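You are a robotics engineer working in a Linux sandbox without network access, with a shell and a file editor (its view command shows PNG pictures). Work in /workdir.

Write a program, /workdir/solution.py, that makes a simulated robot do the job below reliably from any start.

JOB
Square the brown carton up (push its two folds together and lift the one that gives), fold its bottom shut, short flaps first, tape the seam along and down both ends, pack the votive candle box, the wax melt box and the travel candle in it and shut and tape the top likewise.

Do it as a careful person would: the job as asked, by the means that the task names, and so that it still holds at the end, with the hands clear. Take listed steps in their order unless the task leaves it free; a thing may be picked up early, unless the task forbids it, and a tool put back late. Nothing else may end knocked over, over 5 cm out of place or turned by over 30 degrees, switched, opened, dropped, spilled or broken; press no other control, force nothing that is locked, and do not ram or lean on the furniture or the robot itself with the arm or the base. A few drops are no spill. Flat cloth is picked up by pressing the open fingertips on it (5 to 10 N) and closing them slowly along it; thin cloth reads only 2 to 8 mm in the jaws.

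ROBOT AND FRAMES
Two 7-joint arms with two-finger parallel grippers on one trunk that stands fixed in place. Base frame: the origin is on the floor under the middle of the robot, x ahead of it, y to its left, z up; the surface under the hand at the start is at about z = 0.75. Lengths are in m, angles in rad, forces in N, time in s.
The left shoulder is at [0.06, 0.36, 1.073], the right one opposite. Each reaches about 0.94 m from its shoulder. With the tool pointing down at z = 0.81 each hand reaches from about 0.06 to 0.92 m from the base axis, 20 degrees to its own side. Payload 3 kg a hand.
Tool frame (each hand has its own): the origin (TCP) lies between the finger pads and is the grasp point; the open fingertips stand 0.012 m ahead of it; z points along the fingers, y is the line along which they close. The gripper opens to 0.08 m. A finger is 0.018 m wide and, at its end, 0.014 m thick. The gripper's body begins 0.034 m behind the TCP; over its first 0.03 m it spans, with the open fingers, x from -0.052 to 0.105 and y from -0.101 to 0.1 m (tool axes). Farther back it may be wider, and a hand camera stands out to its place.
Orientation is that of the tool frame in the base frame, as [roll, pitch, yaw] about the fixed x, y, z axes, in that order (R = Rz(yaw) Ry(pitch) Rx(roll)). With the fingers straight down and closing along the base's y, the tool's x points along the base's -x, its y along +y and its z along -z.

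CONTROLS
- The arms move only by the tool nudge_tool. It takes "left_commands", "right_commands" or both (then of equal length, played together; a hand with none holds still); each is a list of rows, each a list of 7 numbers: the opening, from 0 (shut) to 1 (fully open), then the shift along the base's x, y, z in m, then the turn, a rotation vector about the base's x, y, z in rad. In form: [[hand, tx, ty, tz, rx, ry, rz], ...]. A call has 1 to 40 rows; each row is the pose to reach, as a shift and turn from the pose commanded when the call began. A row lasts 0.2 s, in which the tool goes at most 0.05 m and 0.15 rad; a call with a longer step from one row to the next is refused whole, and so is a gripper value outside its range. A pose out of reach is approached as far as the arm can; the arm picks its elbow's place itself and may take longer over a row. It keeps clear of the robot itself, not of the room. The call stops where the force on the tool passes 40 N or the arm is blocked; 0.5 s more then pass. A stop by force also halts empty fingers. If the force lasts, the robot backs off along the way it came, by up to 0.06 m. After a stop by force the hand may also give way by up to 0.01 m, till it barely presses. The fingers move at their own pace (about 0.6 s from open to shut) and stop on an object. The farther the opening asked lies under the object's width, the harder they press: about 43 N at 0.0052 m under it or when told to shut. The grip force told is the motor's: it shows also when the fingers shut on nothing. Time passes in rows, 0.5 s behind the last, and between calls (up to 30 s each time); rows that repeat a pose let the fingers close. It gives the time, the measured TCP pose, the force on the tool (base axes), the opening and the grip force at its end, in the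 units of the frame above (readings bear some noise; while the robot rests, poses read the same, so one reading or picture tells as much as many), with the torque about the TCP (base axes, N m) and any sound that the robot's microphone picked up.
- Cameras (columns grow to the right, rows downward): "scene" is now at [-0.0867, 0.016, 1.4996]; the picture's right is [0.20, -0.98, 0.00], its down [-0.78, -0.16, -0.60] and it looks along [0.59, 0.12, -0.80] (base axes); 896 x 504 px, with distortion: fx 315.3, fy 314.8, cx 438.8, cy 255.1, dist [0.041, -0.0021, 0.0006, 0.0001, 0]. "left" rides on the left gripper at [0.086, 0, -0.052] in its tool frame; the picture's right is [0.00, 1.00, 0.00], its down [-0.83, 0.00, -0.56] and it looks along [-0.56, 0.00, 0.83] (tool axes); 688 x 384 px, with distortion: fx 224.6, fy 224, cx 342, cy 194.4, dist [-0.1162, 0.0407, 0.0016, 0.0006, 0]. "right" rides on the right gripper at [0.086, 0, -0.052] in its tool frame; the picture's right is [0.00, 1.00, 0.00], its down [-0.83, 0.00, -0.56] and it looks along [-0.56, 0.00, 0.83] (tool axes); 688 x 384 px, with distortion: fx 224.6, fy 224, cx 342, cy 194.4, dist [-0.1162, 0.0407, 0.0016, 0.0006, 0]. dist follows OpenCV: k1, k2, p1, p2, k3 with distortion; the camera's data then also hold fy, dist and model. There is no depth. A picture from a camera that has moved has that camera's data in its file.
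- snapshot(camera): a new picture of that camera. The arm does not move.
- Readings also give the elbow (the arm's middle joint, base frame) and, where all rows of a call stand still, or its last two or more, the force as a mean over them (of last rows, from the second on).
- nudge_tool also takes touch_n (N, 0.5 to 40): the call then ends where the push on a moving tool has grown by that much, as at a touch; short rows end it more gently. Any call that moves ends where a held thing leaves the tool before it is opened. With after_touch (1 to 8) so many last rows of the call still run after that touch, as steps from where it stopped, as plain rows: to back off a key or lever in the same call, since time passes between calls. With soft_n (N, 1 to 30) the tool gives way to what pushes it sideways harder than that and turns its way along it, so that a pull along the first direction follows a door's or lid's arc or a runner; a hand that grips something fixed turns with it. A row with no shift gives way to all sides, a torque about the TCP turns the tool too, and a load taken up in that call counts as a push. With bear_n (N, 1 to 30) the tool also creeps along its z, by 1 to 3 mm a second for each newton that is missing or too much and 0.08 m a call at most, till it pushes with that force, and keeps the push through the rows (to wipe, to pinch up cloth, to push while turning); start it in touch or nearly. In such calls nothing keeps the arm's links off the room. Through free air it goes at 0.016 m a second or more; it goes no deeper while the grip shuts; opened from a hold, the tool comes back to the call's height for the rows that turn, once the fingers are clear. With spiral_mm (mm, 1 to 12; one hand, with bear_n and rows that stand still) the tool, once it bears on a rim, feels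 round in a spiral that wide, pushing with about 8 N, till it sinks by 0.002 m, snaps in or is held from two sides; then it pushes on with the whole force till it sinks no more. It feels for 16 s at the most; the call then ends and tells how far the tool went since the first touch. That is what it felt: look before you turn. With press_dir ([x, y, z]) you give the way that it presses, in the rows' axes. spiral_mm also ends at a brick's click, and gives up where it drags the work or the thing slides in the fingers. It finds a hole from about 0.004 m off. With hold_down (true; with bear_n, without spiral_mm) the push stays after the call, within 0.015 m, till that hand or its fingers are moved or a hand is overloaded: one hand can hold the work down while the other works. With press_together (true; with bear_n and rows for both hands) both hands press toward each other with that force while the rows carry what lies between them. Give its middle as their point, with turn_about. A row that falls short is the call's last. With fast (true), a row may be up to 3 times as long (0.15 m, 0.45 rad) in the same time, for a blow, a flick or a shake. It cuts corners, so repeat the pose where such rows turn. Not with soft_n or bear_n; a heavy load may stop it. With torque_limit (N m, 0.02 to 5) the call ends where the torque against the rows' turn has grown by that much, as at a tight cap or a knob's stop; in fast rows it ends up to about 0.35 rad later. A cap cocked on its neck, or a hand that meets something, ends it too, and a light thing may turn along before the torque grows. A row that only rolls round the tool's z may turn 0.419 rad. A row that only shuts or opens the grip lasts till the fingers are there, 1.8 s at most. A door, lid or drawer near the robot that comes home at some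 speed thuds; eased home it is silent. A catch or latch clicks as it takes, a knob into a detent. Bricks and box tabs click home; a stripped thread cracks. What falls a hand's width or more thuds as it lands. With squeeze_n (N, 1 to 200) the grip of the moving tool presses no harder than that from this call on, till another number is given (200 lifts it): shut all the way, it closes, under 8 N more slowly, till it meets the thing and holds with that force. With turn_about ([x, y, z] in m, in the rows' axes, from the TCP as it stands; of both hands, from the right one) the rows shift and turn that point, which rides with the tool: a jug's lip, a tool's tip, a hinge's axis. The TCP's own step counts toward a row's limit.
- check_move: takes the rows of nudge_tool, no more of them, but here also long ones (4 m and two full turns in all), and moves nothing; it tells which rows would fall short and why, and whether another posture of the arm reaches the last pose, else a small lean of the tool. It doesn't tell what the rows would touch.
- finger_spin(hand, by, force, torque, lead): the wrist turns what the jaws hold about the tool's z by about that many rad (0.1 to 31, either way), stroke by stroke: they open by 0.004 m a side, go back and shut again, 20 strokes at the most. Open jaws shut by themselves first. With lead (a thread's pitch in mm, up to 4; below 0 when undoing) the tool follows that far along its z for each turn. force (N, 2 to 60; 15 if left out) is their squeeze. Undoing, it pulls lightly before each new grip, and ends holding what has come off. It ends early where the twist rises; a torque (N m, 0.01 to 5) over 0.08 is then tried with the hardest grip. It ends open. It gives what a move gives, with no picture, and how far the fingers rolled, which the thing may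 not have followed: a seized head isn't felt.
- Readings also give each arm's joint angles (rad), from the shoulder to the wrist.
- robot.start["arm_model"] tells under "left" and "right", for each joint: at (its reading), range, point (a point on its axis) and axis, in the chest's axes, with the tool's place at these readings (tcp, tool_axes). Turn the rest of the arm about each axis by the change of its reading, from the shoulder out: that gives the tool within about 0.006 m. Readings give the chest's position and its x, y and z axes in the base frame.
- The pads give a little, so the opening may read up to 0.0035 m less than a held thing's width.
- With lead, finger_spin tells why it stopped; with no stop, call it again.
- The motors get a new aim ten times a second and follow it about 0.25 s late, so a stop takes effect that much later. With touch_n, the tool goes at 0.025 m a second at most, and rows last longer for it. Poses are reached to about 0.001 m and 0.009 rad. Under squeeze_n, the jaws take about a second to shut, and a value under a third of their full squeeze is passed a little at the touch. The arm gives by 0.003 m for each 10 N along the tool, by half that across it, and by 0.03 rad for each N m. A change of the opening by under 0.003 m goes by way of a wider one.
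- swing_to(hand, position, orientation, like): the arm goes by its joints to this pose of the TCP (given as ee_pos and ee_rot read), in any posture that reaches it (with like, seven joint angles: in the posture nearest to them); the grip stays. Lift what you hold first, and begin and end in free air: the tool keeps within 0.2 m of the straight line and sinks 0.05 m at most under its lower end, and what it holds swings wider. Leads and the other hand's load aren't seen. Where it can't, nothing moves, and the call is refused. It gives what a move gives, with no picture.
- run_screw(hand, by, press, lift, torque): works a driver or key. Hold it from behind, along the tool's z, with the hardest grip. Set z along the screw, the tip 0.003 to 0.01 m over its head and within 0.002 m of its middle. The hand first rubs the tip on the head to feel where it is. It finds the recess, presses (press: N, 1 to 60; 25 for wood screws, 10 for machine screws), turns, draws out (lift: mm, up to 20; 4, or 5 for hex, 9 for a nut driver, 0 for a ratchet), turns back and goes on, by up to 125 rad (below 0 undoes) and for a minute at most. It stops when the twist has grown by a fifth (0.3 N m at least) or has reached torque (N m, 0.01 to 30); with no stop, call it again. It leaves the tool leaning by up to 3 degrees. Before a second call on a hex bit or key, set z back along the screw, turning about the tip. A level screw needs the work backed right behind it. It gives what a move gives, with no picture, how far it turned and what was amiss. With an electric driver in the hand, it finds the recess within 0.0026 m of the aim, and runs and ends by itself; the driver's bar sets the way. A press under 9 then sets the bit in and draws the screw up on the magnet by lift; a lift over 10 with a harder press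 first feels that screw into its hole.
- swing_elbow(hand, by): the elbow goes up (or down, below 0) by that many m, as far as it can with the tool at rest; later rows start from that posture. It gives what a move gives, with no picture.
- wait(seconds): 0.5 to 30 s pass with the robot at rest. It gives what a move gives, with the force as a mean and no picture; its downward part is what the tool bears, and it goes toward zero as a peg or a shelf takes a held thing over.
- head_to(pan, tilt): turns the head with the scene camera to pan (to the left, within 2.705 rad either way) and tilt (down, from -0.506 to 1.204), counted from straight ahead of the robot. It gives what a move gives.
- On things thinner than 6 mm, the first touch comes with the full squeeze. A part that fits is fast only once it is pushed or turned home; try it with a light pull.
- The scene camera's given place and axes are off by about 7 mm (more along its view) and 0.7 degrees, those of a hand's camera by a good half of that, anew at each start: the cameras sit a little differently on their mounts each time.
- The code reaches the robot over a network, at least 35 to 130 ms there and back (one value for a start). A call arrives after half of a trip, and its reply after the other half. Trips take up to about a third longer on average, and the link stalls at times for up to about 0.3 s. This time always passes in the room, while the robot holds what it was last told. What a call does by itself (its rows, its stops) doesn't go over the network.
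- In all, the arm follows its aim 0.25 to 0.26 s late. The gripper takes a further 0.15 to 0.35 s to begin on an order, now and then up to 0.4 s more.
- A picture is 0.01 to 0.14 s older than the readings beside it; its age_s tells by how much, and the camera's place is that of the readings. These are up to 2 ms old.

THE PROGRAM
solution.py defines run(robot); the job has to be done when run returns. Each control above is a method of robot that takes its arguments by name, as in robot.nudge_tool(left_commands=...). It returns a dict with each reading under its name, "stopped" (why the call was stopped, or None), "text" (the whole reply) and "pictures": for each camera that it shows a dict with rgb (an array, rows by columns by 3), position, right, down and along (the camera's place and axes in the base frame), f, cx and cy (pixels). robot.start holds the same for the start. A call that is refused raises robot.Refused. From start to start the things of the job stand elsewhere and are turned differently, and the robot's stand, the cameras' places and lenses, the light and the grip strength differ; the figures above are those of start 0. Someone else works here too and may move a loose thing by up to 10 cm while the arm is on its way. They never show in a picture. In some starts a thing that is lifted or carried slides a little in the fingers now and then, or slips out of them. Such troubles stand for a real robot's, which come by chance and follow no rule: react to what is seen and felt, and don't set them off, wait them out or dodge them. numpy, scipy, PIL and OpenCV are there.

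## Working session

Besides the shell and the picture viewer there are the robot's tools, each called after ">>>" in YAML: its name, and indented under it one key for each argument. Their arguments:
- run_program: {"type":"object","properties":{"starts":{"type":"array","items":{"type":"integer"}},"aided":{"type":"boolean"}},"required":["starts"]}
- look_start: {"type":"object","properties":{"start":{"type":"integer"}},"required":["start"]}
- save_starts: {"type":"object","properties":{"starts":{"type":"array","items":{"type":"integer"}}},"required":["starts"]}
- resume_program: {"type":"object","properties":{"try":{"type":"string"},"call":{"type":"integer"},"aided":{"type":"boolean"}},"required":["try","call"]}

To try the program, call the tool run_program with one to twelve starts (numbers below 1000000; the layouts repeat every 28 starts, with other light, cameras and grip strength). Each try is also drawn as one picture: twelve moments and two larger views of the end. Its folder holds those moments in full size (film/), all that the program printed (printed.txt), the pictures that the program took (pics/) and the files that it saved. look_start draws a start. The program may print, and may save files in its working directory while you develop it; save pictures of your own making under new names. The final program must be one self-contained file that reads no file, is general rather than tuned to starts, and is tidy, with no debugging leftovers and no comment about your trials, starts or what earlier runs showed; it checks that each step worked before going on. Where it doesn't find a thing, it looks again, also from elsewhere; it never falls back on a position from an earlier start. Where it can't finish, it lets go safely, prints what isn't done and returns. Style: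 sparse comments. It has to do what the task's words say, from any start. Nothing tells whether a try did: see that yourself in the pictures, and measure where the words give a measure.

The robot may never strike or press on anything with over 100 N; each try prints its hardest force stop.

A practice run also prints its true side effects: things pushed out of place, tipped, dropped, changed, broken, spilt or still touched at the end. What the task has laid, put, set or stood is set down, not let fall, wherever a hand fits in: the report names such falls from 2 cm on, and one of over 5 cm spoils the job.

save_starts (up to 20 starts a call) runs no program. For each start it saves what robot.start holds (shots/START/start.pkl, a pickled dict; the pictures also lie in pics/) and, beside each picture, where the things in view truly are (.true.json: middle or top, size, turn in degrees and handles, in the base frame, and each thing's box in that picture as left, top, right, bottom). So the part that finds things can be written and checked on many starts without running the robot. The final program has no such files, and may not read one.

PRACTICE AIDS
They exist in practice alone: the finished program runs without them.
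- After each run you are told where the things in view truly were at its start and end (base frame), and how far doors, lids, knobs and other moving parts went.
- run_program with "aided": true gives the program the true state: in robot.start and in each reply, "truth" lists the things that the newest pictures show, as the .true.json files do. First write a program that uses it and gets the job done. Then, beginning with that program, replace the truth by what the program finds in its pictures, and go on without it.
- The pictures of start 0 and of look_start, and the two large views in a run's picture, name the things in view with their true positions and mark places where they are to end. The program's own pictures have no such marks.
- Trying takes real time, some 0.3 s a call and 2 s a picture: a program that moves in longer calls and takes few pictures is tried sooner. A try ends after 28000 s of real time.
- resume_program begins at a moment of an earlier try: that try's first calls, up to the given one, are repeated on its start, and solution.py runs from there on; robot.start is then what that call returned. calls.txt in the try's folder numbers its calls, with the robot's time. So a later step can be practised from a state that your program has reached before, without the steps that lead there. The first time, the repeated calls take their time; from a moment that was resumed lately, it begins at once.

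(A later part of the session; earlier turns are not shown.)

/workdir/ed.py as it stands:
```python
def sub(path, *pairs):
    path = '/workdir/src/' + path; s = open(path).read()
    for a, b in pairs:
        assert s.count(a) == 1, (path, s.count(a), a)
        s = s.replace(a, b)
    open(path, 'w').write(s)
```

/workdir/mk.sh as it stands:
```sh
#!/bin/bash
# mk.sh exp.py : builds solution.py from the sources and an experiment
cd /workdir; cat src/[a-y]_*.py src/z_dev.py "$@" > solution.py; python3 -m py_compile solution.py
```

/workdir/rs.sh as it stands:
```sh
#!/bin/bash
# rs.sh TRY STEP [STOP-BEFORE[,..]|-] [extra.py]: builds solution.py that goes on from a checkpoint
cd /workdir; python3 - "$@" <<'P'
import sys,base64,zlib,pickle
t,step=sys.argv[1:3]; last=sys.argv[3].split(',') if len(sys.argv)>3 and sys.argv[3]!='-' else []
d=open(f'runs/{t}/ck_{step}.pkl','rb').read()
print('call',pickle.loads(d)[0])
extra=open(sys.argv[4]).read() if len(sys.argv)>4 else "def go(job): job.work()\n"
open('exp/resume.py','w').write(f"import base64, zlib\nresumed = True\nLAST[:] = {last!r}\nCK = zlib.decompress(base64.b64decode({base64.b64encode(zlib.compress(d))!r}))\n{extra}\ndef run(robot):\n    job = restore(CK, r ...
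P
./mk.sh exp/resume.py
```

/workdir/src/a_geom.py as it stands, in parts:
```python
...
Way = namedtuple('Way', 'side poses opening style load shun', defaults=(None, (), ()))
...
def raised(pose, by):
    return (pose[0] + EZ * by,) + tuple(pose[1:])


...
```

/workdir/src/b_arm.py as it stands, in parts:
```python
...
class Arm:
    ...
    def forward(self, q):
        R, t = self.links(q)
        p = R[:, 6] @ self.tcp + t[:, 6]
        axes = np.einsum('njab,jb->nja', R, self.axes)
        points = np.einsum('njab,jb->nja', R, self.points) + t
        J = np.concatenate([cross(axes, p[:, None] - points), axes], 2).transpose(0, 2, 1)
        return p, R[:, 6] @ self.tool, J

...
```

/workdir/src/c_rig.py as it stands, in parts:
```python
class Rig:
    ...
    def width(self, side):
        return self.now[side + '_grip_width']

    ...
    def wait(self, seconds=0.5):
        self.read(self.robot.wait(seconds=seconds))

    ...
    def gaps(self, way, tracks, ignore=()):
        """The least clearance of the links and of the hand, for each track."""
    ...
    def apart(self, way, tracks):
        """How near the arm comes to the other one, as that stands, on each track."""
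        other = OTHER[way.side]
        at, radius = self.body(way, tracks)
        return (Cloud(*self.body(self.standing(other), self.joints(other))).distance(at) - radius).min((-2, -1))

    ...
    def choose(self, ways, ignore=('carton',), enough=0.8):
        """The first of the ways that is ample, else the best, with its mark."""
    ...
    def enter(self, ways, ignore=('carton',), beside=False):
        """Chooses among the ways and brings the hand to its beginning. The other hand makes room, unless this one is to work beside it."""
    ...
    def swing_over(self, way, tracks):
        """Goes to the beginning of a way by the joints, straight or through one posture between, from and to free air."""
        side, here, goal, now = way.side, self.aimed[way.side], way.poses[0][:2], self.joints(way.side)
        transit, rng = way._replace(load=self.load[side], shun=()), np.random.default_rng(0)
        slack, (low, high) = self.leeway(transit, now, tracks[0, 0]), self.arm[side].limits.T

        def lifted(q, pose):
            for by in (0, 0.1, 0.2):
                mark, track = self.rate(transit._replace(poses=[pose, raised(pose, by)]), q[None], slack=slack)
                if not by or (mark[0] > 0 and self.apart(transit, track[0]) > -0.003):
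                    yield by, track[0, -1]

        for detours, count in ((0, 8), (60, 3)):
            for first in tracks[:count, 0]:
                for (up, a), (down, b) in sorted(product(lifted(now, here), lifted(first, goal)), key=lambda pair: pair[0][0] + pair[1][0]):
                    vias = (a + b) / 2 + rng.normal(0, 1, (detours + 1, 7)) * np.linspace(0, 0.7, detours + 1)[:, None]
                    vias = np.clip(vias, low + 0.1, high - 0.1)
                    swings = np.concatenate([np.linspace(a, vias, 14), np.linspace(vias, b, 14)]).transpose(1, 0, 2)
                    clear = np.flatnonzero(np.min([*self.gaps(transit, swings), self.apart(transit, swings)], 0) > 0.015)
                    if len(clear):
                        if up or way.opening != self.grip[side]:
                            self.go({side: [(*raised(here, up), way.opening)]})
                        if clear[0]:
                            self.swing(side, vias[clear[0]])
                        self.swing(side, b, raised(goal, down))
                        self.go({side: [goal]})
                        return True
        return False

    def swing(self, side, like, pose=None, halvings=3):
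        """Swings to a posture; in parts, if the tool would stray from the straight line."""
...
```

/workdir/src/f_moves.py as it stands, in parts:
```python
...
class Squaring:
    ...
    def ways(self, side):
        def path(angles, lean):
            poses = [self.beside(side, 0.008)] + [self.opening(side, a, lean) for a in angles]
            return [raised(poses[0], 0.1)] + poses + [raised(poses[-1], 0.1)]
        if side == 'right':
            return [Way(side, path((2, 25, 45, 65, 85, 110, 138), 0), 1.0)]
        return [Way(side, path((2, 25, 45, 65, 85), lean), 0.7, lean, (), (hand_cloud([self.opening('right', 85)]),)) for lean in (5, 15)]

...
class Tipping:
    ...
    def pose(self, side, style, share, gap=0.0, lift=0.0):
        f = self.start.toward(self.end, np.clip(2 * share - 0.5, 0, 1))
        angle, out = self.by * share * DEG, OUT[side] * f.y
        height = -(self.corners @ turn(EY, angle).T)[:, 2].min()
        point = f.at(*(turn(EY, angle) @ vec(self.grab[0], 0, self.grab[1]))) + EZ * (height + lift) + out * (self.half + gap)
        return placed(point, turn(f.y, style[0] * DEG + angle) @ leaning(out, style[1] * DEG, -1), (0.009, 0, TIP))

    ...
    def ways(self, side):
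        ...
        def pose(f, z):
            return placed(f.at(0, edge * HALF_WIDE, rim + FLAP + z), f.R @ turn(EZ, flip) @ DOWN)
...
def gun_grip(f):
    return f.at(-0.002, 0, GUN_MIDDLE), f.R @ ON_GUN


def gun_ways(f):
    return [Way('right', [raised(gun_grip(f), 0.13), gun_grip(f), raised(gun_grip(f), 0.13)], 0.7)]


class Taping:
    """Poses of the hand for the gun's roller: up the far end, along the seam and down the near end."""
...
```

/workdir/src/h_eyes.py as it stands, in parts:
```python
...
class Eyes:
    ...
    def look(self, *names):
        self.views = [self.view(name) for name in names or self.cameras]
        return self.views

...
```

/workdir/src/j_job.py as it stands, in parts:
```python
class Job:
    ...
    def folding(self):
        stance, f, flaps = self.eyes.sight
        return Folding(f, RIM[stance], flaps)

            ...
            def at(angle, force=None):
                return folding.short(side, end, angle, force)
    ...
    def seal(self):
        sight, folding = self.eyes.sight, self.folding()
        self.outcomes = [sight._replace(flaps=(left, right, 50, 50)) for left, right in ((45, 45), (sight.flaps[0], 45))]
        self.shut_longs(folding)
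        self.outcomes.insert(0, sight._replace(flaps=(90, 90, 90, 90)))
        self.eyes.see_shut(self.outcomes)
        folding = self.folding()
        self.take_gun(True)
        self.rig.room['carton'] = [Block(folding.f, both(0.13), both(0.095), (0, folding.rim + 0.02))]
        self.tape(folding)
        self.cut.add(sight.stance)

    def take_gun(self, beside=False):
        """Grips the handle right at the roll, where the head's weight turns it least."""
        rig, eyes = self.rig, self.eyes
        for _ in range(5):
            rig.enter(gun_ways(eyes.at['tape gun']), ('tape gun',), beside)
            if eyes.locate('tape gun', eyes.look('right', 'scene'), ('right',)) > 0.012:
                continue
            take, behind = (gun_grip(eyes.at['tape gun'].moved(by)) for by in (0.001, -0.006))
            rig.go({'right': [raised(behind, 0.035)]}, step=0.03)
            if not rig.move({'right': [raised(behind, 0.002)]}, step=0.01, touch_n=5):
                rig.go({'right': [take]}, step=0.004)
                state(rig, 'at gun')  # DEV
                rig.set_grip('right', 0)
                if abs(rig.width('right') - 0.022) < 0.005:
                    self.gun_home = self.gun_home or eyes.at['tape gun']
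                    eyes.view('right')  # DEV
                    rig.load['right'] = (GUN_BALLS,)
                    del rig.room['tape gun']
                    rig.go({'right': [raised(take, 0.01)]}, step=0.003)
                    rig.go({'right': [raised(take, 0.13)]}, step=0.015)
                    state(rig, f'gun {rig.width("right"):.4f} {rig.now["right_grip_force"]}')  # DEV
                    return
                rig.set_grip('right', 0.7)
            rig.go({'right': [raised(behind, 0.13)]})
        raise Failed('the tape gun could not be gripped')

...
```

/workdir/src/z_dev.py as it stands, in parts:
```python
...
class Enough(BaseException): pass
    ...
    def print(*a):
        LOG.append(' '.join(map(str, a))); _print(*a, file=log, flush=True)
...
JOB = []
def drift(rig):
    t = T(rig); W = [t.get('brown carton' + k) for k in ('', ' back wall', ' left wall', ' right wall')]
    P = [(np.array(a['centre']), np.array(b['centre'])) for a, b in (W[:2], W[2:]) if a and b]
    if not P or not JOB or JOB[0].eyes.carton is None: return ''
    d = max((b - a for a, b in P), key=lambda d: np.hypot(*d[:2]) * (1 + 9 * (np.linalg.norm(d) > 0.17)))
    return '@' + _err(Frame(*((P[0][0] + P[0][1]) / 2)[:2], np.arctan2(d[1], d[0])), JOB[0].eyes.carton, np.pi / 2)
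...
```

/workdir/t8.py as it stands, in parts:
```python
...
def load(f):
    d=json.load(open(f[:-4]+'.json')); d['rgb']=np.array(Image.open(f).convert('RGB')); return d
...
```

```bash
cd /workdir && for r in 053_start32 053_start9 053_start34 053_start30 053_start8 053_start42 053_start33; do echo == $r; grep -E 'gun |held|far wall|top |middle|near wall|cut |Trouble' runs/$r/log.txt | head -14 | cut -c1-150; done
```

```text
== 053_start32
Trouble in square: stopped in row 14 (left hand): the arm was blocked; the commanded pose is now the measured one
319 held L -1,0,5 R -1,0,-1 Bl91 Br91 sq87 @12,2,-0.9
360 seam held L -1,1,11 R 0,0,0 B= sq87 @12,3,-0.4
  held [ 2.1346  1.3866 -2.738 ] [1.1338 0.2627] 74 0.88
374 gun 0.0218 22.0 L 1,0,11 R 1,0,-4 B= sq87 @12,3,-0.4
  held [-2.6641  1.9211 -1.2461] [0.7923 0.916 ] 74 0.86
  held [-4.1311  1.6644 -1.1423] [0.2486 0.8801] 76 0.88
392 far wall 0.0062 98 38 L -2,1,11 R 4,1,-4 B= sq87 @3,29,18.3
398 top -0.0046 rips 0 L -1,0,13 R 0,-1,3 B= sq87 @3,29,18.3
403 middle rips 0 L 0,0,12 R 2,1,3 B= sq87 @3,29,18.3
Trouble in seal: the tape did not take
== 13lay_gun call 237 t 406
458 seam held L -1,0,12 R 0,0,0 B= sq88 @4,2,0.0
  held [ 1.1502  1.0955 -1.9277] [1.139  0.3072] 77 0.94
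== 053_start9
226 held L 2,1,5 R 0,-1,0 Bl92 Br92 sq87 @-1,1,0.3
265 seam held L 1,-5,18 R 0,0,1 B= Bk53 Tk19 sq87 @-3,31,0.9
  held [ 2.31   -0.118  -3.0038] [0.7101 0.2024] 65 0.94
282 gun 0.0221 20.7 L 0,-3,16 R 0,0,-4 B= Bk55 Tk19 @-2,32,-1.2
  held [-1.9674 -0.0264  0.5739] [-9.61  -0.067] 16 0.57
300 far wall -0.0041 91 38 L -1,-3,16 R 3,0,-5 B= Bk55 Tk19 sq87 @-2,32,-1.2
307 top -0.0088 rips 0 L 0,-2,15 R 3,-1,3 B= Bk55 Tk19 sq87 @-3,33,-0.8
311 middle rips 0 L -1,-2,14 R 7,2,0 B= Bk57 Tk18 sq92 @-10,33,4.0
Trouble in seal: the tape did not take
== 11lay_gun call 165 t 314
369 seam held L -4,1,18 R -1,0,0 B= Tk10 sq90 @3,5,-0.2
  held [-0.4434 -0.6645  0.0476] [-0.3086  0.3723] 63 0.74
386 gun 0.0220 19.9 L -2,1,18 R 0,0,-4 B= Tk10 sq90 @3,5,0.3
Trouble in seal: the right hand cannot reach its place
== 053_start34
226 held L -3,0,5 R -1,0,0 Bl92 Br91 sq87 @3,0,-0.2
265 seam held L -2,0,14 R 0,0,1 B= sq87 @3,1,-0.2
  held [ 1.6808 -0.7238 -0.8255] [1.3487 0.6832] 75 0.82
282 gun 0.0220 28.2 L -3,-1,16 R 0,-1,-4 B= sq87 @3,2,-2.6
  held [ 1.4656  0.6635 -0.9546] [3.0814 0.7522] 75 0.83
  held [ 2.2866  1.1558 -1.0925] [3.3279 1.0304] 77 0.81
296 far wall 0.0022 98 38 L 0,0,16 R 4,0,-4 B= sq87 @2,11,4.1
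304 top -0.0055 rips 0 L 2,0,14 R 4,1,3 B= sq87 @2,11,4.1
308 middle rips 2 L 1,0,14 R 2,1,15 B= sq87 @1,11,4.1
Trouble in seal: a hand met nothing to press on
== 11lay_gun call 190 t 350
396 seam held L 1,2,15 R 0,0,1 B= sq87 @0,-1,-2.5
  held [ 1.4743 -0.6305 -1.6021] [0.9459 0.2842] 72 0.88
410 gun 0.0222 28.8 L 2,1,16 R 0,0,-4 B= sq87 @0,-1,-2.5
== 053_start30
200 held L -1,0,5 R -1,-1,0 Bl91 Br91 sq87 @11,2,-1.7
240 seam held L 2,0,16 R 0,-1,0 B= sq87 @10,3,-0.9
  held [ 2.701   0.4094 -2.204 ] [1.0554 0.2723] 57 0.88
256 gun 0.0218 23.4 L 1,1,16 R 0,0,-4 B= sq87 @10,3,-3.6
  held [-1.0032  1.8333 -1.2846] [1.6108 1.1618] 69 0.79
268 far wall 0.0124 98 38 L -1,1,15 R 4,1,-4 B= sq87 @5,21,10.0
275 top -0.0049 rips 0 L 0,0,16 R 5,0,1 B= sq87 @5,22,10.1
280 middle rips 0 L 2,2,16 R 2,0,12 B= sq87 @5,21,10.0
Trouble in seal: the tape did not take
== 11lay_gun call 146 t 283
336 seam held L 1,-1,17 R 0,0,0 B= sq87 @2,2,0.4
  held [ 2.6028  0.512  -1.2381] [0.9906 0.2832] 63 0.9
350 gun 0.0219 23.7 L 0,0,17 R 0,0,-4 B= @2,2,-2.2
  held [ 2.4643  2.4548 -1.3198] [1.8201 1.3909] 67 0.79
== 053_start8
Trouble in review: the carton does not stand as it should
Trouble in review: the carton does not stand as it should
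Trouble in review: the carton does not stand as it should
Trouble in review: the carton does not stand as it should
Trouble in review: the carton does not stand as it should
== 053_start42
220 held L -2,0,4 R 0,1,0 Bl91 Br91 sq87 @10,2,-1.1
260 seam held L -3,0,16 R 0,0,0 B= sq87 @10,4,-0.5
  held [ 2.6314  0.8048 -0.4894] [ 0.5835 -0.13  ] 72 0.88
274 gun 0.0220 43.2 L -1,0,16 R 0,0,-5 B= sq87 @11,4,-3.0
  held [ 0.9872  1.6064 -0.6399] [1.0044 0.4807] 77 0.81
286 far wall 0.0080 98 38 L -1,1,16 R 5,1,-5 B= sq87 @10,4,-3.4
293 top -0.0046 rips 3 L -1,-1,16 R 6,-1,2 B= sq87 @10,4,-3.4
298 middle rips 6 L 0,0,15 R 1,1,6 B= sq87 @10,4,-3.4
326 near wall 0.0104 L 0,-1,14 R -4,1,-4 B= sq87 @11,5,-3.0
332 cut 52 True rips 13 L -1,-1,13 R -2,-1,-5 B= sq87 @11,5,-3.0
  held [ 0.0446  1.1993 -0.296 ] [-1.0141  0.2004] 83 0.92
== 11lay_gun call 172 t 336
605 held L -1,1,6 R -1,1,1 B= Tf-4 Tk-3 Tl92 Tr92 sq87 @1,0,-0.1
645 seam held L -5,-3,17 R 0,0,1 B= Tf90 Tk90 Tl90 Tr90 sq87 @2,1,0.2
== 053_start33
Trouble in review: the carton does not stand as it should
Trouble in review: the carton does not stand as it should
Trouble in review: the carton does not stand as it should
Trouble in review: the carton does not stand as it should
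Trouble in review: the carton does not stand as it should
```

```bash
cd /workdir && python pp.py 057_start9 270 345 right; python pp.py 057_start33 290 345 right;  python pp.py 053_start9 275 310 right; cat pp.py sheet.py
```

```text
runs/057_start9/pics/167_right.png runs/057_start9/pics/179_right.png
runs/057_start33/pics/182_right.png runs/057_start33/pics/194_right.png runs/057_start33/pics/196_right.png
runs/053_start9/pics/162_right.png runs/053_start9/pics/167_right.png
# pp.py TRY T0 T1 [camera]: pictures taken between two robot times
import sys,glob,json,re
t,a,b=sys.argv[1],float(sys.argv[2]),float(sys.argv[3]); cam=sys.argv[4:] 
snaps=[float(l.split()[1]) for l in open(f'runs/{t}/calls.txt') if 'snapshot' in l]
files=sorted((f for f in glob.glob(f'runs/{t}/pics/*.png') if not f.split('/')[-1].startswith('000_')),key=lambda f:int(f.split('/')[-1].split('_')[0]))
snaps=snaps[len(snaps)-len(files):]
print(*[f for f,s in zip(files,snaps) if a<=s<=b and (not cam or any(c in f.split('/')[-1] for c in cam))])
import sys, cv2, numpy as np
def sheet(files, out, cols=3, scale=1.0, labels=None):
    ims=[cv2.imread(f) if isinstance(f,str) else f for f in files]
    h=max(i.shape[0] for i in ims); w=max(i.shape[1] for i in ims)
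    rows=(len(ims)+cols-1)//cols
    S=np.zeros((rows*h,cols*w,3),np.uint8)
    for k,i in enumerate(ims):
        r,c=divmod(k,cols); S[r*h:r*h+i.shape[0],c*w:c*w+i.shape[1]]=i
        lab=labels[k] if labels else (files[k][-30:] if isinstance(files[k],str) else str(k))
        cv2.putText(S,lab,(c*w+4,r*h+18),0,0.55,(0,255,255),2)
    if scale!=1: S=cv2.resize(S,None,fx=scale,fy=scale,interpolation=cv2.INTER_AREA if scale<1 else cv2.INTER_CUBIC)
    cv2.imwrite(out,S)
if __name__=='__main__':
    sheet(sys.argv[4:],sys.argv[1],int(sys.argv[2]),float(sys.argv[3]))
```

```bash
cd /workdir && python sheet.py v/a.png 3 0.7 runs/057_start9/pics/167_right.png runs/057_start9/pics/179_right.png runs/053_start9/pics/167_right.png runs/057_start33/pics/182_right.png runs/057_start33/pics/194_right.png runs/058_start9/pics/178_right.png
```

```text
(no output)
```

View /workdir/v/a.png

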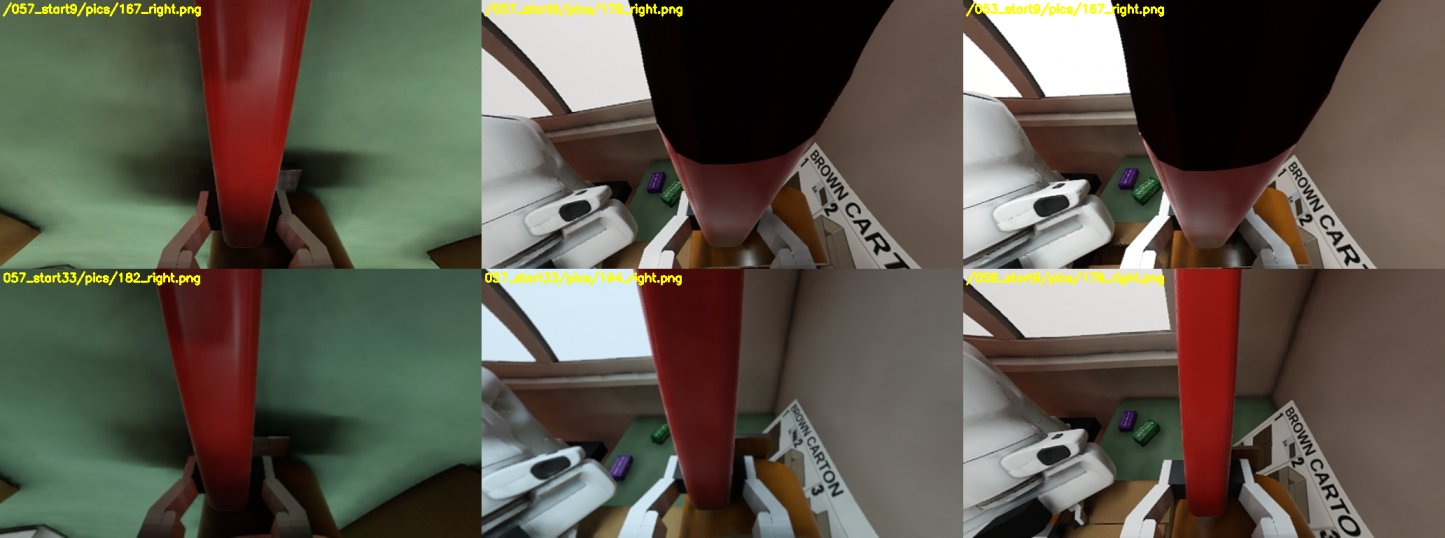

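```bash
cd /workdir && python - <<'P'
import cv2,numpy as np
a=cv2.imread('runs/058_start9/pics/165_right.png')[60:300,260:480]
b=cv2.imread('runs/058_start9/pics/179_scene.png')[10:220,480:680]
c=cv2.imread('runs/058_start9/film/10_325s.png'); print(c.shape)
ims=[cv2.resize(x,None,fx=700/x.shape[0],fy=700/x.shape[0],interpolation=cv2.INTER_CUBIC) for x in (a,b)]
im=np.hstack([i[:700] for i in ims]); cv2.imwrite('v/a.png',(255*(im/255.)**0.6).astype(np.uint8))
P
ls v | head -40; grep -o '"name": "red tape gun".\{0,600\}' -r shots/9/pics/000_scene.true.json | head -2; python - <<'P'
import json
for t in json.load(open('/workdir/shots/9/pics/000_scene.true.json')) if isinstance(json.load(open('/workdir/shots/9/pics/000_scene.true.json')),list) else []:
    if 'gun' in t['name']: print(t)
P
```

```text
(400, 640, 3)
a.png
b.png
c.png
ck_5.pkl
dry0.txt
dry1.txt
dry_0.txt
dry_1.txt
dry_10.txt
dry_12.txt
dry_13.txt
dry_17.txt
dry_18.txt
dry_2.txt
dry_22.txt
dry_24.txt
dry_25.txt
dry_27.txt
dry_3.txt
dry_4.txt
dry_5.txt
dry_7.txt
dry_8.txt
dry_9.txt
lay0.png
lay1.png
s0.png
s1.png
s10.png
s11.png
s12.png
s13.png
s14.png
s15.png
s16.png
s17.png
s18.png
s19.png
s2.png
s20.png
"name": "red tape gun", "centre": [0.459, -0.213, 0.779], "size": [0.307, 0.125, 0.058], "yaw": 5.0, "tilt": 0, "foot_top_z": [0.75, 0.808], "handles": [[0.367, -0.238, 0.779]], "box": [613, 275, 683, 410]}]}
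```

View /workdir/v/a.png

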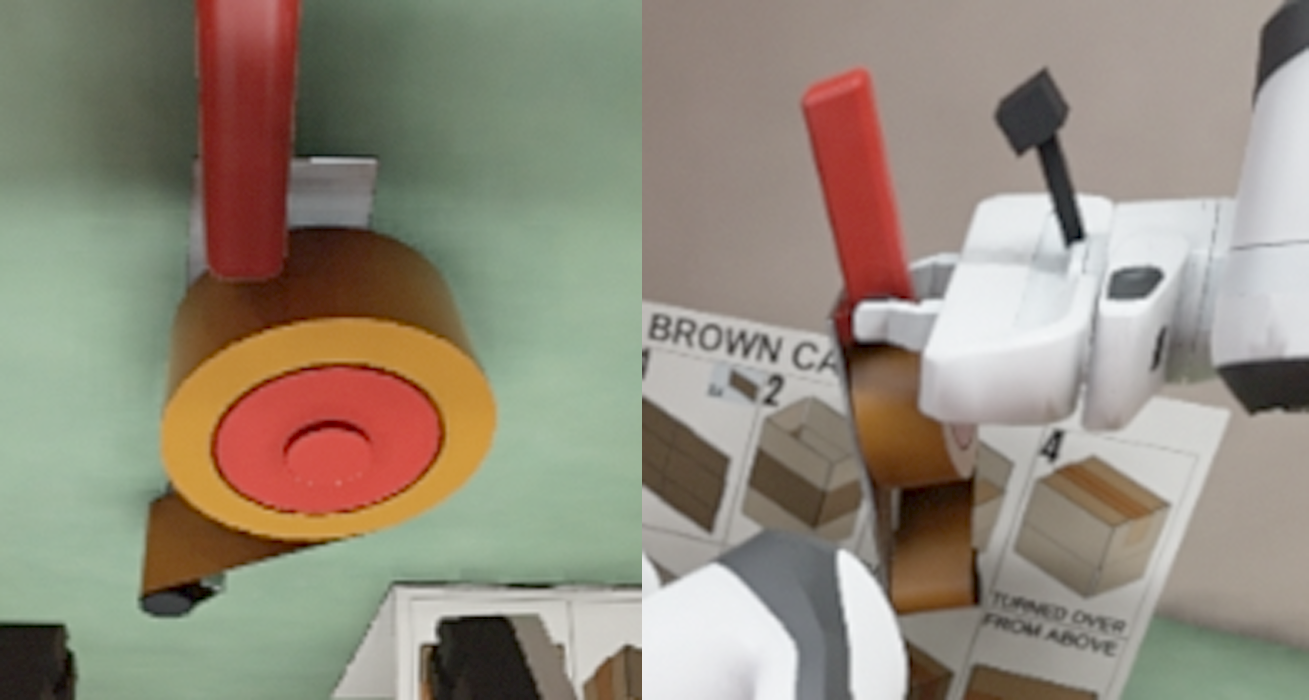

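```bash
cd /workdir && cat ed.py && python - <<'P'
from ed import sub
sub('c_rig.py', ("""                    clear = np.flatnonzero(np.min([*self.gaps(transit, swings), self.apart(transit, swings)], 0) > 0.015)
""", """                    upward = self.arm[side].forward(swings.reshape(-1, 7))[1][:, 2, 2].reshape(len(vias), -1).max(1)
                    clear = np.flatnonzero((np.min([*self.gaps(transit, swings), self.apart(transit, swings)], 0) > 0.015)
                                           & ((upward < 0.25) | (not self.load[side])))
"""))
sub('f_moves.py', ("""def gun_ways(f):
    return [Way('right', [raised(gun_grip(f), 0.13), gun_grip(f), raised(gun_grip(f), 0.13)], 0.7)]
""", """def gun_ways(f, onward=()):
    \"\"\"Ways to take the gun; with onward ways, in a posture from which the arm gets to them without a swing.\"\"\"
    poses = [raised(gun_grip(f), 0.13), gun_grip(f), raised(gun_grip(f), 0.13)]
    return [Way('right', poses + [raised(gun_grip(f), 0.3)] + way.poses, 0.7) for way in onward] or [Way('right', poses, 0.7)]
"""))
sub('j_job.py', ("""        self.take_gun(True)
""", """        self.take_gun(Taping(folding.f, folding.rim).ways())
"""), ("""    def take_gun(self, beside=False):""", """    def take_gun(self, onward=()):"""),
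("""            rig.enter(gun_ways(eyes.at['tape gun']), ('tape gun',), beside)
""", """            ways, ignore = gun_ways(eyes.at['tape gun'], onward), ('tape gun', 'carton')
            print('  gun chain', rig.choose(ways, ignore)[0])  # DEV
            rig.enter(ways if rig.choose(ways, ignore)[0] > 0.25 else gun_ways(eyes.at['tape gun']), ignore, bool(onward))
"""))
P
cat > exp/b.py <<'P'
def tape(job, folding):
    rig, f = job.rig, folding.f
    moves = Taping(f, folding.rim)
    far, near = rig.enter(moves.ways(), beside=True).style
    job.eyes.look('right', 'scene')
    end = moves.END
    rig.wait(2); rest, rig.heard = rig.force('right'), ''
    def S(tag):
        rig.wait(1); print(tag, 'F', (rig.force('right') - rest).round(1), 'T', np.round(rig.now['right_torque'], 2), f'w {rig.width("right") * 1000:.1f}', 'rips', rig.heard.count('rip'), drift(rig))
    S(f'free {far}')
    for force in (1.5, 2.5, 3.5, 4.5, 5.5):
        rig.go({'right': [moves.pose(end + 0.012, moves.low, far)]}, step=0.02)
        x = end + 0.004
        for _ in range(25):
            rig.go({'right': [moves.pose(x, moves.low, far)] * 4})
            got = (rig.force('right') - rest) @ f.x
            if got > force - 0.2: break
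            x -= 0.002 if got < 0.6 else 0.0007
        S(f'{force} at {1000 * (x - end):.1f}')
        for dz in (0.012, 0.024, 0.036):
            rig.go({'right': [moves.pose(x, moves.low + dz, far)]}, step=0.004); S(f'   {dz}')
        if 'rip' in rig.heard: break
        rig.go({'right': [moves.pose(end + 0.012, moves.low + dz, far)]}, step=0.01); S('off')
    job.eyes.look('right', 'scene')
    raise Enough
def go(job):
    JOB[:] = [job]; Job.tape = tape
    job.seal()
P
./rs.sh 057_start9 10seal - exp/b.py; ls runs/057_start33/*.pkl | tr '\n' ' '
```

```text
def sub(path, *pairs):
    path = '/workdir/src/' + path; s = open(path).read()
    for a, b in pairs:
        assert s.count(a) == 1, (path, s.count(a), a)
        s = s.replace(a, b)
    open(path, 'w').write(s)
call 109
runs/057_start33/ck_0survey.pkl runs/057_start33/ck_10seal.pkl runs/057_start33/ck_11lay_gun.pkl runs/057_start33/ck_12review.pkl runs/057_start33/ck_13end.pkl runs/057_start33/ck_1plan.pkl runs/057_start33/ck_2square.pkl runs/057_start33/ck_3review.pkl runs/057_start33/ck_4tip.pkl runs/057_start33/ck_5review.pkl runs/057_start33/ck_6carry.pkl runs/057_start33/ck_7review.pkl runs/057_start33/ck_8crease_shorts.pkl runs/057_start33/ck_9review.pkl 
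```

>>> resume_program:
  try: "057_start9"
  call: 109
  aided: true

```text
start 9: the program ran to its end; ended at 475 s after 170 calls; force stops 0; side effects: pa carton back bottom is still touched; pa carton front bottom is still touched; pa gun is still touched; picture: runs/059_start9/film.png
truly, at the start (base frame, m): brown carton middle [0.44, 0.16, 0.752], turned -90.0 degrees; votive candle box middle [0.43, 0.395, 0.77], turned 58.0 degrees; brown carton inside top [0.398, 0.16, 0.823], turned -90.0 degrees; wax melt box middle [0.338, 0.453, 0.764], turned 93.0 degrees; travel candle middle [0.626, 0.402, 0.77], turned 110.0 degrees; brown carton back wall middle [0.44, 0.02, 0.761], turned to 178.0 degrees (shut 90.0, open 0.0); brown carton back top flap middle [0.524, 0.02, 0.761], turned to 0.0 degrees (shut 90.0, open 0.0); brown carton front top flap middle [0.524, 0.16, 0.752], turned to 0.0 degrees (shut 90.0, open 0.0); brown carton left wall middle [0.44, 0.19, 0.758], turned to 2.0 degrees (shut 90.0, open 0.0); brown carton left top flap middle [0.52, 0.19, 0.758], turned to 0.0 degrees (shut 90.0, open 0.0); brown carton back bottom flap middle [0.356, 0.02, 0.761], turned to 0.0 degrees (shut 90.0, open 0.0); brown carton front bottom flap middle [0.356, 0.16, 0.752], turned to 0.0 degrees (shut 90.0, open 0.0); brown carton left bottom flap middle [0.36, 0.19, 0.758], turned to 0.0 degrees (shut 90.0, open 0.0); carton leaflet middle [0.769, 0.09, 0.883], turned -90.0 degrees; red tape gun middle [0.459, -0.213, 0.779], turned 5.0 degrees
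truly, at the end (base frame, m): brown carton middle [0.47, 0.03, 0.869], turned 2.0 degrees; votive candle box middle [0.43, 0.395, 0.77], turned 58.0 degrees; brown carton inside top [0.467, 0.102, 0.911], turned 2.0 degrees; wax melt box middle [0.338, 0.453, 0.764], turned 93.0 degrees; travel candle middle [0.626, 0.402, 0.77], turned 110.0 degrees; brown carton left bottom flap middle [0.404, 0.098, 0.913], turned to 90.0 degrees (shut 90.0, open 0.0); red tape gun middle [0.646, 0.106, 1.035], turned 106.0 degrees; brown carton front bottom flap middle [0.468, 0.066, 0.917], turned to 90.3 degrees (shut 90.0, open 0.0); brown carton back bottom flap middle [0.472, 0.138, 0.917], turned to 90.3 degrees (shut 90.0, open 0.0); brown carton left wall middle [0.368, 0.098, 0.869], turned to 87.2 degrees (shut 90.0, open 0.0); brown carton back wall middle [0.47, 0.174, 0.869], turned to 92.8 degrees (shut 90.0, open 0.0); brown carton right bottom flap middle [0.536, 0.107, 0.913], turned to 90.0 degrees (shut 90.0, open 0.0); brown carton left top flap middle [0.368, 0.098, 0.789], turned to 0.0 degrees (shut 90.0, open 0.0); brown carton right wall middle [0.572, 0.107, 0.869], turned to 87.2 degrees (shut 90.0, open 0.0); brown carton front top flap middle [0.47, 0.031, 0.785], turned to 0.6 degrees (shut 90.0, open 0.0); brown carton back top flap middle [0.47, 0.173, 0.785], turned to 0.9 degrees (shut 90.0, open 0.0)
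truly, parts that move: brown carton back wall turns from 90 (shut) to 0 (open) degrees: 178 at the start, 92.6 to 178 on the way, 92.8 at the end; brown carton back top flap turns from 90 (shut) to 0 (open) degrees: 0 at the start, 0 to 2.2 on the way, 0.9 at the end; brown carton front top flap turns from 90 (shut) to 0 (open) degrees: 0 at the start, -0.3 to 1.7 on the way, 0.6 at the end; brown carton left wall turns from 90 (shut) to 0 (open) degrees: 2 at the start, 2 to 87.4 on the way, 87.2 at the end; brown carton left top flap turns from 90 (shut) to 0 (open) degrees: 0 at the start, 0 to 0 on the way, 0 at the end; brown carton back bottom flap turns from 90 (shut) to 0 (open) degrees: 0 at the start, -0.7 to 90.3 on the way, 90.3 at the end; brown carton front bottom flap turns from 90 (shut) to 0 (open) degrees: 0 at the start, -0.6 to 90.4 on the way, 90.3 at the end; brown carton left bottom flap turns from 90 (shut) to 0 (open) degrees: 0 at the start, 0 to 91.2 on the way, 90 at the end
UNDONE shutting and taping the bottom, packing the votive candle box, packing the wax melt box, packing the travel candle, shutting and taping the top, putting the tape gun back
```

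```bash
cd /workdir && tail -n +10 runs/059_start9/log.txt | cut -c1-130; grep -c swing runs/059_start9/calls.txt;  sed -n 133,152p runs/059_start9/calls.txt | tr '\n' ';'; python sheet.py v/a.png 2 0.8 $(python pp.py 059_start9 285 500)
```

```text
263 SEE inverted (0.4675, 0.1013, 0.7) err -3,-1,-1.5 v 1 90 90 90 90 [shut n62 a0.83 f0.32; shut n69 a0.92 f0.48; shut n69 a0.91 
  gun chain 0.5484224265458366
273 SEE tape (0.4315, -0.2323, 5.2) err -1,-0,0.2 [tape n164 a0.98 f0.96]
278 at gun L -4,-1,18 R 0,0,1 B= sq87 @3,1,-1.1
284 gun 0.0220 20.3 L -4,0,18 R 0,0,-4 B= sq87 @3,1,-1.1
free 91 F [-0.1  0.6  0.2] T [-0.02  0.08  0.04] w 22.0 rips 0 @3,1,1.5
1.5 at 2.0 F [ 1.6  0.2 -0.3] T [-0.04 -0.4  -0.07] w 22.0 rips 0 @3,1,1.5
   0.012 F [2.  0.7 0. ] T [-0.03 -0.4  -0.08] w 22.0 rips 0 @3,1,1.5
   0.024 F [1.7 0.4 1.1] T [-0.04 -0.37 -0.1 ] w 22.0 rips 0 @3,1,1.5
   0.036 F [2.  0.5 0.3] T [-0.06 -0.4  -0.11] w 22.0 rips 0 @3,1,1.5
off F [-0.4  1.1  0. ] T [-0.04  0.09  0.  ] w 22.0 rips 0 @3,1,1.5
2.5 at -0.8 F [ 2.6  0.4 -0.6] T [-0.01 -0.47 -0.12] w 21.9 rips 0 @3,1,1.5
   0.012 F [ 2.1  0.9 -0.1] T [-0.06 -0.4  -0.08] w 21.9 rips 0 @3,1,1.5
   0.024 F [2.5 0.2 0.4] T [-0.01 -0.48 -0.12] w 22.0 rips 0 @3,1,1.5
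   0.036 F [ 2.1  0.6 -0.4] T [-0.05 -0.49 -0.14] w 22.0 rips 0 @3,1,1.5
off F [-1.   0.6 -0.4] T [-0.03  0.08 -0.01] w 21.9 rips 0 @3,1,1.5
3.5 at -9.2 F [3.2 1.4 0.1] T [-0.03 -0.56 -0.12] w 22.9 rips 0 @3,1,1.5
   0.012 F [ 2.4  0.3 -0.6] T [-0.03 -0.46 -0.09] w 22.7 rips 0 @3,1,1.5
   0.024 F [2.4 0.3 0.5] T [-0.05 -0.39 -0.11] w 22.7 rips 0 @3,1,1.5
   0.036 F [1.5 0.2 0. ] T [ 0.   -0.38 -0.1 ] w 22.7 rips 0 @3,1,1.5
off F [-1.8  0.4  0. ] T [-0.02  0.07  0.04] w 21.9 rips 0 @3,1,1.5
4.5 at -14.8 F [2.6 0.8 0.5] T [ 0.   -0.56 -0.1 ] w 23.4 rips 0 @3,1,1.5
   0.012 F [2.1 0.6 0.5] T [-0.03 -0.44 -0.06] w 23.7 rips 0 @3,1,1.5
   0.024 F [2.8 0.  0.2] T [-0.03 -0.5  -0.08] w 23.8 rips 0 @3,1,1.5
   0.036 F [2.4 0.1 0.6] T [-0.03 -0.51 -0.08] w 23.8 rips 0 @3,1,1.5
off F [-1.7  1.5  0.4] T [-0.04  0.06 -0.05] w 22.1 rips 0 @3,1,1.5
5.5 at -14.8 F [2.9 1.3 0.3] T [ 0.03 -0.56 -0.11] w 23.4 rips 0 @3,1,1.8
   0.012 F [2.1 1.  0.5] T [-0.01 -0.53 -0.06] w 23.2 rips 0 @3,1,1.8
   0.024 F [ 3.2  0.9 -0.5] T [-0.07 -0.57 -0.08] w 23.2 rips 0 @3,1,1.8
   0.036 F [2.6 0.6 0.2] T [ 0.   -0.55 -0.14] w 23.2 rips 0 @3,1,1.8
off F [-1.9  1.   0.2] T [-0.02  0.05 -0.02] w 22.1 rips 0 @3,1,1.8
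== 10end call 279 t 474
9
133 263.5 s snapshot;134 263.7 s snapshot;135 269.9 s nudge_tool;136 272.5 s swing_to;137 273.3 s nudge_tool;138 273.4 s snapshot;139 273.6 s snapshot;140 275.1 s nudge_tool;141 277.0 s nudge_tool;142 278.0 s nudge_tool;143 279.7 s nudge_tool;144 279.8 s snapshot;145 281.3 s nudge_tool;146 283.5 s nudge_tool;147 292.7 s nudge_tool;148 292.8 s snapshot;149 292.9 s snapshot;150 295.6 s wait;151 297.2 s wait;152 299.0 s nudge_tool;
```

View /workdir/v/a.png

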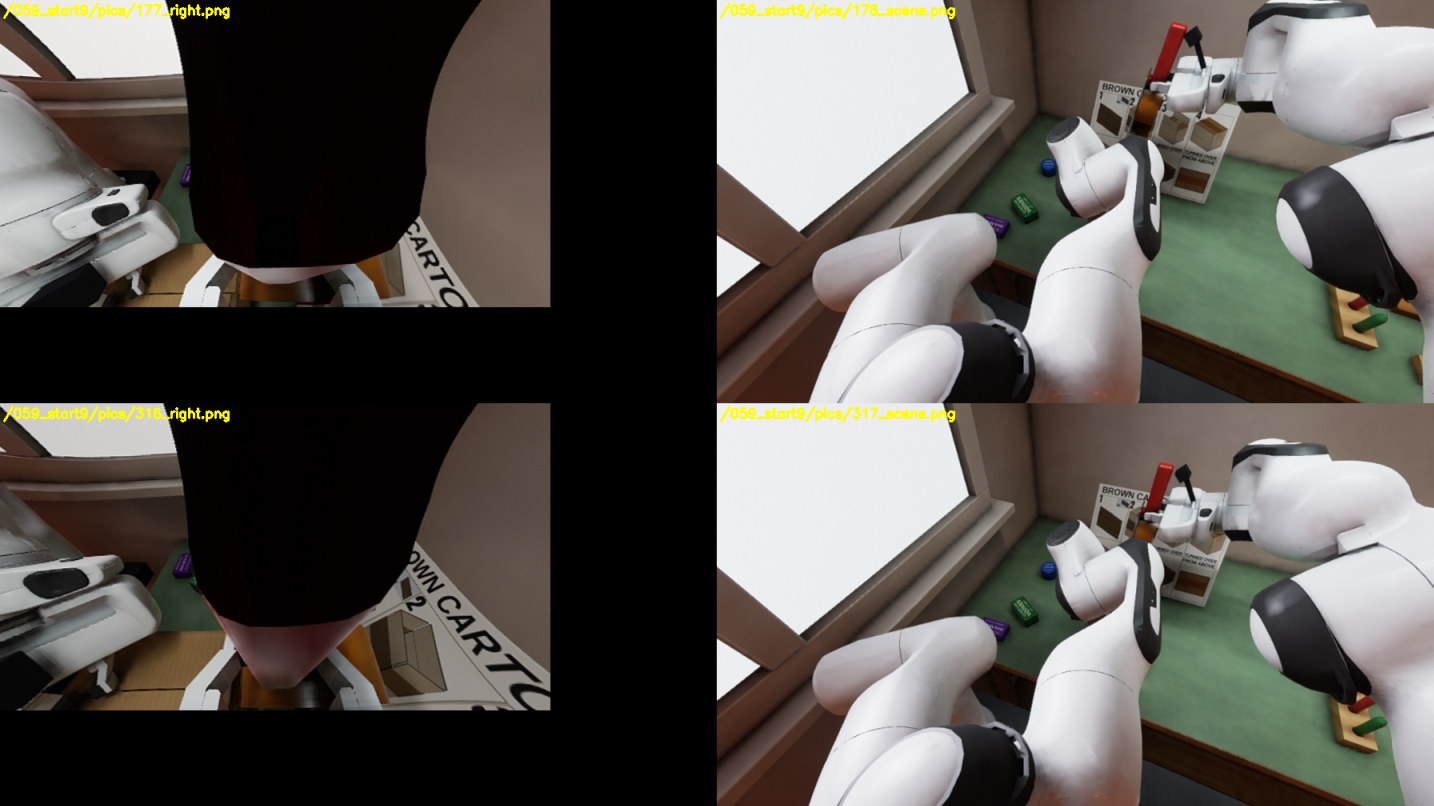

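```bash
cd /workdir && sed -i 's/for force in (1.5, 2.5, 3.5, 4.5, 5.5)/for force in (1.5, 2.3, 3.0, 3.7, 4.5, 5.5)/' exp/b.py && ./rs.sh 057_start33 10seal - exp/b.py
```

```text
call 124
```

>>> resume_program:
  try: "057_start33"
  call: 124
  aided: true

```text
start 33: the program ran to its end; ended at 383 s after 96 calls; force stops 0; side effects: pa carton back bottom is still touched; pa carton front bottom is still touched; pa gun is still touched; picture: runs/060_start33/film.png
truly, at the start (base frame, m): votive candle box middle [0.44, 0.51, 0.77], turned 68.0 degrees; brown carton inside top [0.458, 0.238, 0.823], turned -113.0 degrees; wax melt box middle [0.334, 0.348, 0.764], turned 91.0 degrees; travel candle middle [0.552, 0.426, 0.77], turned 35.0 degrees; brown carton back top flap middle [0.521, 0.06, 0.761], turned to 0.0 degrees (shut 90.0, open 0.0); brown carton back wall middle [0.443, 0.093, 0.761], turned to 178.0 degrees (shut 90.0, open 0.0); brown carton back bottom flap middle [0.366, 0.125, 0.761], turned to 0.0 degrees (shut 90.0, open 0.0); red tape gun middle [0.451, -0.164, 0.779], turned 11.0 degrees; brown carton front top flap middle [0.575, 0.189, 0.752], turned to 0.0 degrees (shut 90.0, open 0.0); brown carton left top flap middle [0.583, 0.219, 0.758], turned to 0.0 degrees (shut 90.0, open 0.0); brown carton left wall middle [0.509, 0.25, 0.758], turned to 2.0 degrees (shut 90.0, open 0.0); brown carton front bottom flap middle [0.42, 0.254, 0.752], turned to 0.0 degrees (shut 90.0, open 0.0); brown carton left bottom flap middle [0.435, 0.28, 0.758], turned to 0.0 degrees (shut 90.0, open 0.0); carton leaflet middle [0.806, 0.164, 0.883], turned -95.0 degrees
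truly, at the end (base frame, m): brown carton middle [0.514, 0.02, 0.869], turned 0.0 degrees; votive candle box middle [0.44, 0.51, 0.77], turned 68.0 degrees; brown carton inside top [0.514, 0.091, 0.911], turned 0.0 degrees; wax melt box middle [0.334, 0.348, 0.764], turned 91.0 degrees; travel candle middle [0.552, 0.426, 0.77], turned 35.0 degrees; brown carton left bottom flap middle [0.452, 0.09, 0.913], turned to 90.0 degrees (shut 90.0, open 0.0); red tape gun middle [0.684, 0.086, 1.042], turned 100.0 degrees; brown carton left wall middle [0.416, 0.092, 0.869], turned to 87.2 degrees (shut 90.0, open 0.0); brown carton front bottom flap middle [0.514, 0.055, 0.917], turned to 90.3 degrees (shut 90.0, open 0.0); brown carton back bottom flap middle [0.521, 0.127, 0.917], turned to 90.3 degrees (shut 90.0, open 0.0); brown carton back wall middle [0.522, 0.163, 0.869], turned to 92.8 degrees (shut 90.0, open 0.0); brown carton right bottom flap middle [0.584, 0.092, 0.913], turned to 90.0 degrees (shut 90.0, open 0.0); brown carton left top flap middle [0.416, 0.092, 0.789], turned to 0.0 degrees (shut 90.0, open 0.0); brown carton front top flap middle [0.514, 0.02, 0.785], turned to 0.5 degrees (shut 90.0, open 0.0); brown carton back top flap middle [0.522, 0.162, 0.785], turned to 1.1 degrees (shut 90.0, open 0.0); brown carton right top flap middle [0.62, 0.09, 0.789], turned to -0.1 degrees (shut 90.0, open 0.0)
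truly, parts that move: brown carton back top flap turns from 90 (shut) to 0 (open) degrees: 0 at the start, -0.8 to 2.1 on the way, 1.1 at the end; brown carton back wall turns from 90 (shut) to 0 (open) degrees: 178 at the start, 45 to 178 on the way, 92.8 at the end; brown carton back bottom flap turns from 90 (shut) to 0 (open) degrees: 0 at the start, -1.5 to 90.3 on the way, 90.3 at the end; brown carton front top flap turns from 90 (shut) to 0 (open) degrees: 0 at the start, 0 to 1.3 on the way, 0.5 at the end; brown carton left top flap turns from 90 (shut) to 0 (open) degrees: 0 at the start, 0 to 0 on the way, 0 at the end; brown carton left wall turns from 90 (shut) to 0 (open) degrees: 2 at the start, 2 to 135 on the way, 87.2 at the end; brown carton front bottom flap turns from 90 (shut) to 0 (open) degrees: 0 at the start, -1.7 to 90.4 on the way, 90.3 at the end; brown carton left bottom flap turns from 90 (shut) to 0 (open) degrees: 0 at the start, 0 to 106.4 on the way, 90 at the end
UNDONE shutting and taping the bottom, packing the votive candle box, packing the wax melt box, packing the travel candle, shutting and taping the top, putting the tape gun back
```

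```bash
cd /workdir && tail -n +10 runs/060_start33/log.txt | cut -c1-130
```

```text
279 SEE inverted (0.5150, 0.0940, -2.5) err -3,3,-1.9 v 1 91 90 90 90 [shut n106 a0.77 f0.51; shut n102 a0.85 f0.50; shut n103 a0.
  gun chain 0.5702494421840376
  LOW 279 right 0.29 [0.4 0.3 2.1 0.5 1.9 1.4 1.5]
289 SEE tape (0.4263, -0.1829, 10.8) err -0,2,-0.2 [tape n211 a0.93 f0.91]
294 at gun L 0,0,14 R 0,0,0 B= sq87 @3,-3,-0.7
299 gun 0.0220 30.9 L 0,0,14 R 0,1,-4 B= sq87 @3,-3,-0.7
free 91 F [-0.1  0.   0.6] T [-0.01  0.1   0.04] w 22.0 rips 0 @3,-3,-0.7
1.5 at 4.0 F [ 2.1 -0.2  0. ] T [-0.02 -0.18 -0.03] w 22.0 rips 0 @3,-3,-0.7
   0.012 F [ 1.1 -0.9  0. ] T [-0.02 -0.12 -0.05] w 22.0 rips 0 @3,-3,-0.7
   0.024 F [ 1.9  0.7 -0.5] T [-0.01 -0.16  0.01] w 22.0 rips 0 @3,-3,-0.7
   0.036 F [ 0.  -0.2  1.5] T [-0.02 -0.01 -0.03] w 22.0 rips 0 @3,-3,-0.7
off F [ 0.8 -0.3  0.3] T [0.   0.12 0.02] w 22.0 rips 0 @3,-3,-0.7
2.3 at 2.0 F [2.4 0.7 0.7] T [ 0.03 -0.34 -0.05] w 22.0 rips 0 @3,-3,-0.7
   0.012 F [ 2.3  0.8 -0.9] T [ 0.   -0.39 -0.05] w 22.0 rips 0 @3,-3,-0.7
   0.024 F [ 3.5  1.4 -0.9] T [ 0.04 -0.44 -0.04] w 22.0 rips 0 @3,-3,-0.7
   0.036 F [3.2 0.4 0. ] T [-0.03 -0.38 -0.03] w 22.0 rips 0 @3,-3,-0.7
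off F [ 1.1  0.2 -0.3] T [0.04 0.06 0.  ] w 22.0 rips 0 @3,-3,-0.7
3.0 at 1.9 F [ 3.7 -0.4 -0.4] T [-0.04 -0.38 -0.04] w 22.0 rips 0 @3,-3,-0.7
   0.012 F [3.5 0.2 0.2] T [-0.02 -0.37 -0.04] w 22.0 rips 0 @3,-3,-0.7
   0.024 F [ 2.   0.1 -0.5] T [-0.04 -0.34 -0.04] w 22.0 rips 0 @3,-3,-0.7
   0.036 F [2.8 1.  0.3] T [ 0.03 -0.45 -0.06] w 22.0 rips 0 @3,-3,-0.7
off F [-0.6 -0.7  0.4] T [-0.01  0.1   0.02] w 22.0 rips 0 @3,-3,-0.7
3.7 at 0.5 F [ 3.4  0.3 -1.1] T [-0.11 -0.46 -0.04] w 22.0 rips 0 @3,-3,-0.7
   0.012 F [ 3.9 -0.2 -0.8] T [-0.04 -0.52 -0.02] w 22.0 rips 1 @3,-3,-0.7
   0.024 F [ 3.2  0.3 -0.4] T [-0.02 -0.51 -0.04] w 22.0 rips 1 @3,-3,-0.7
   0.036 F [4.2 1.1 0.1] T [-0.04 -0.57 -0.05] w 22.0 rips 1 @3,-3,-0.7
== 10end call 220 t 383
```

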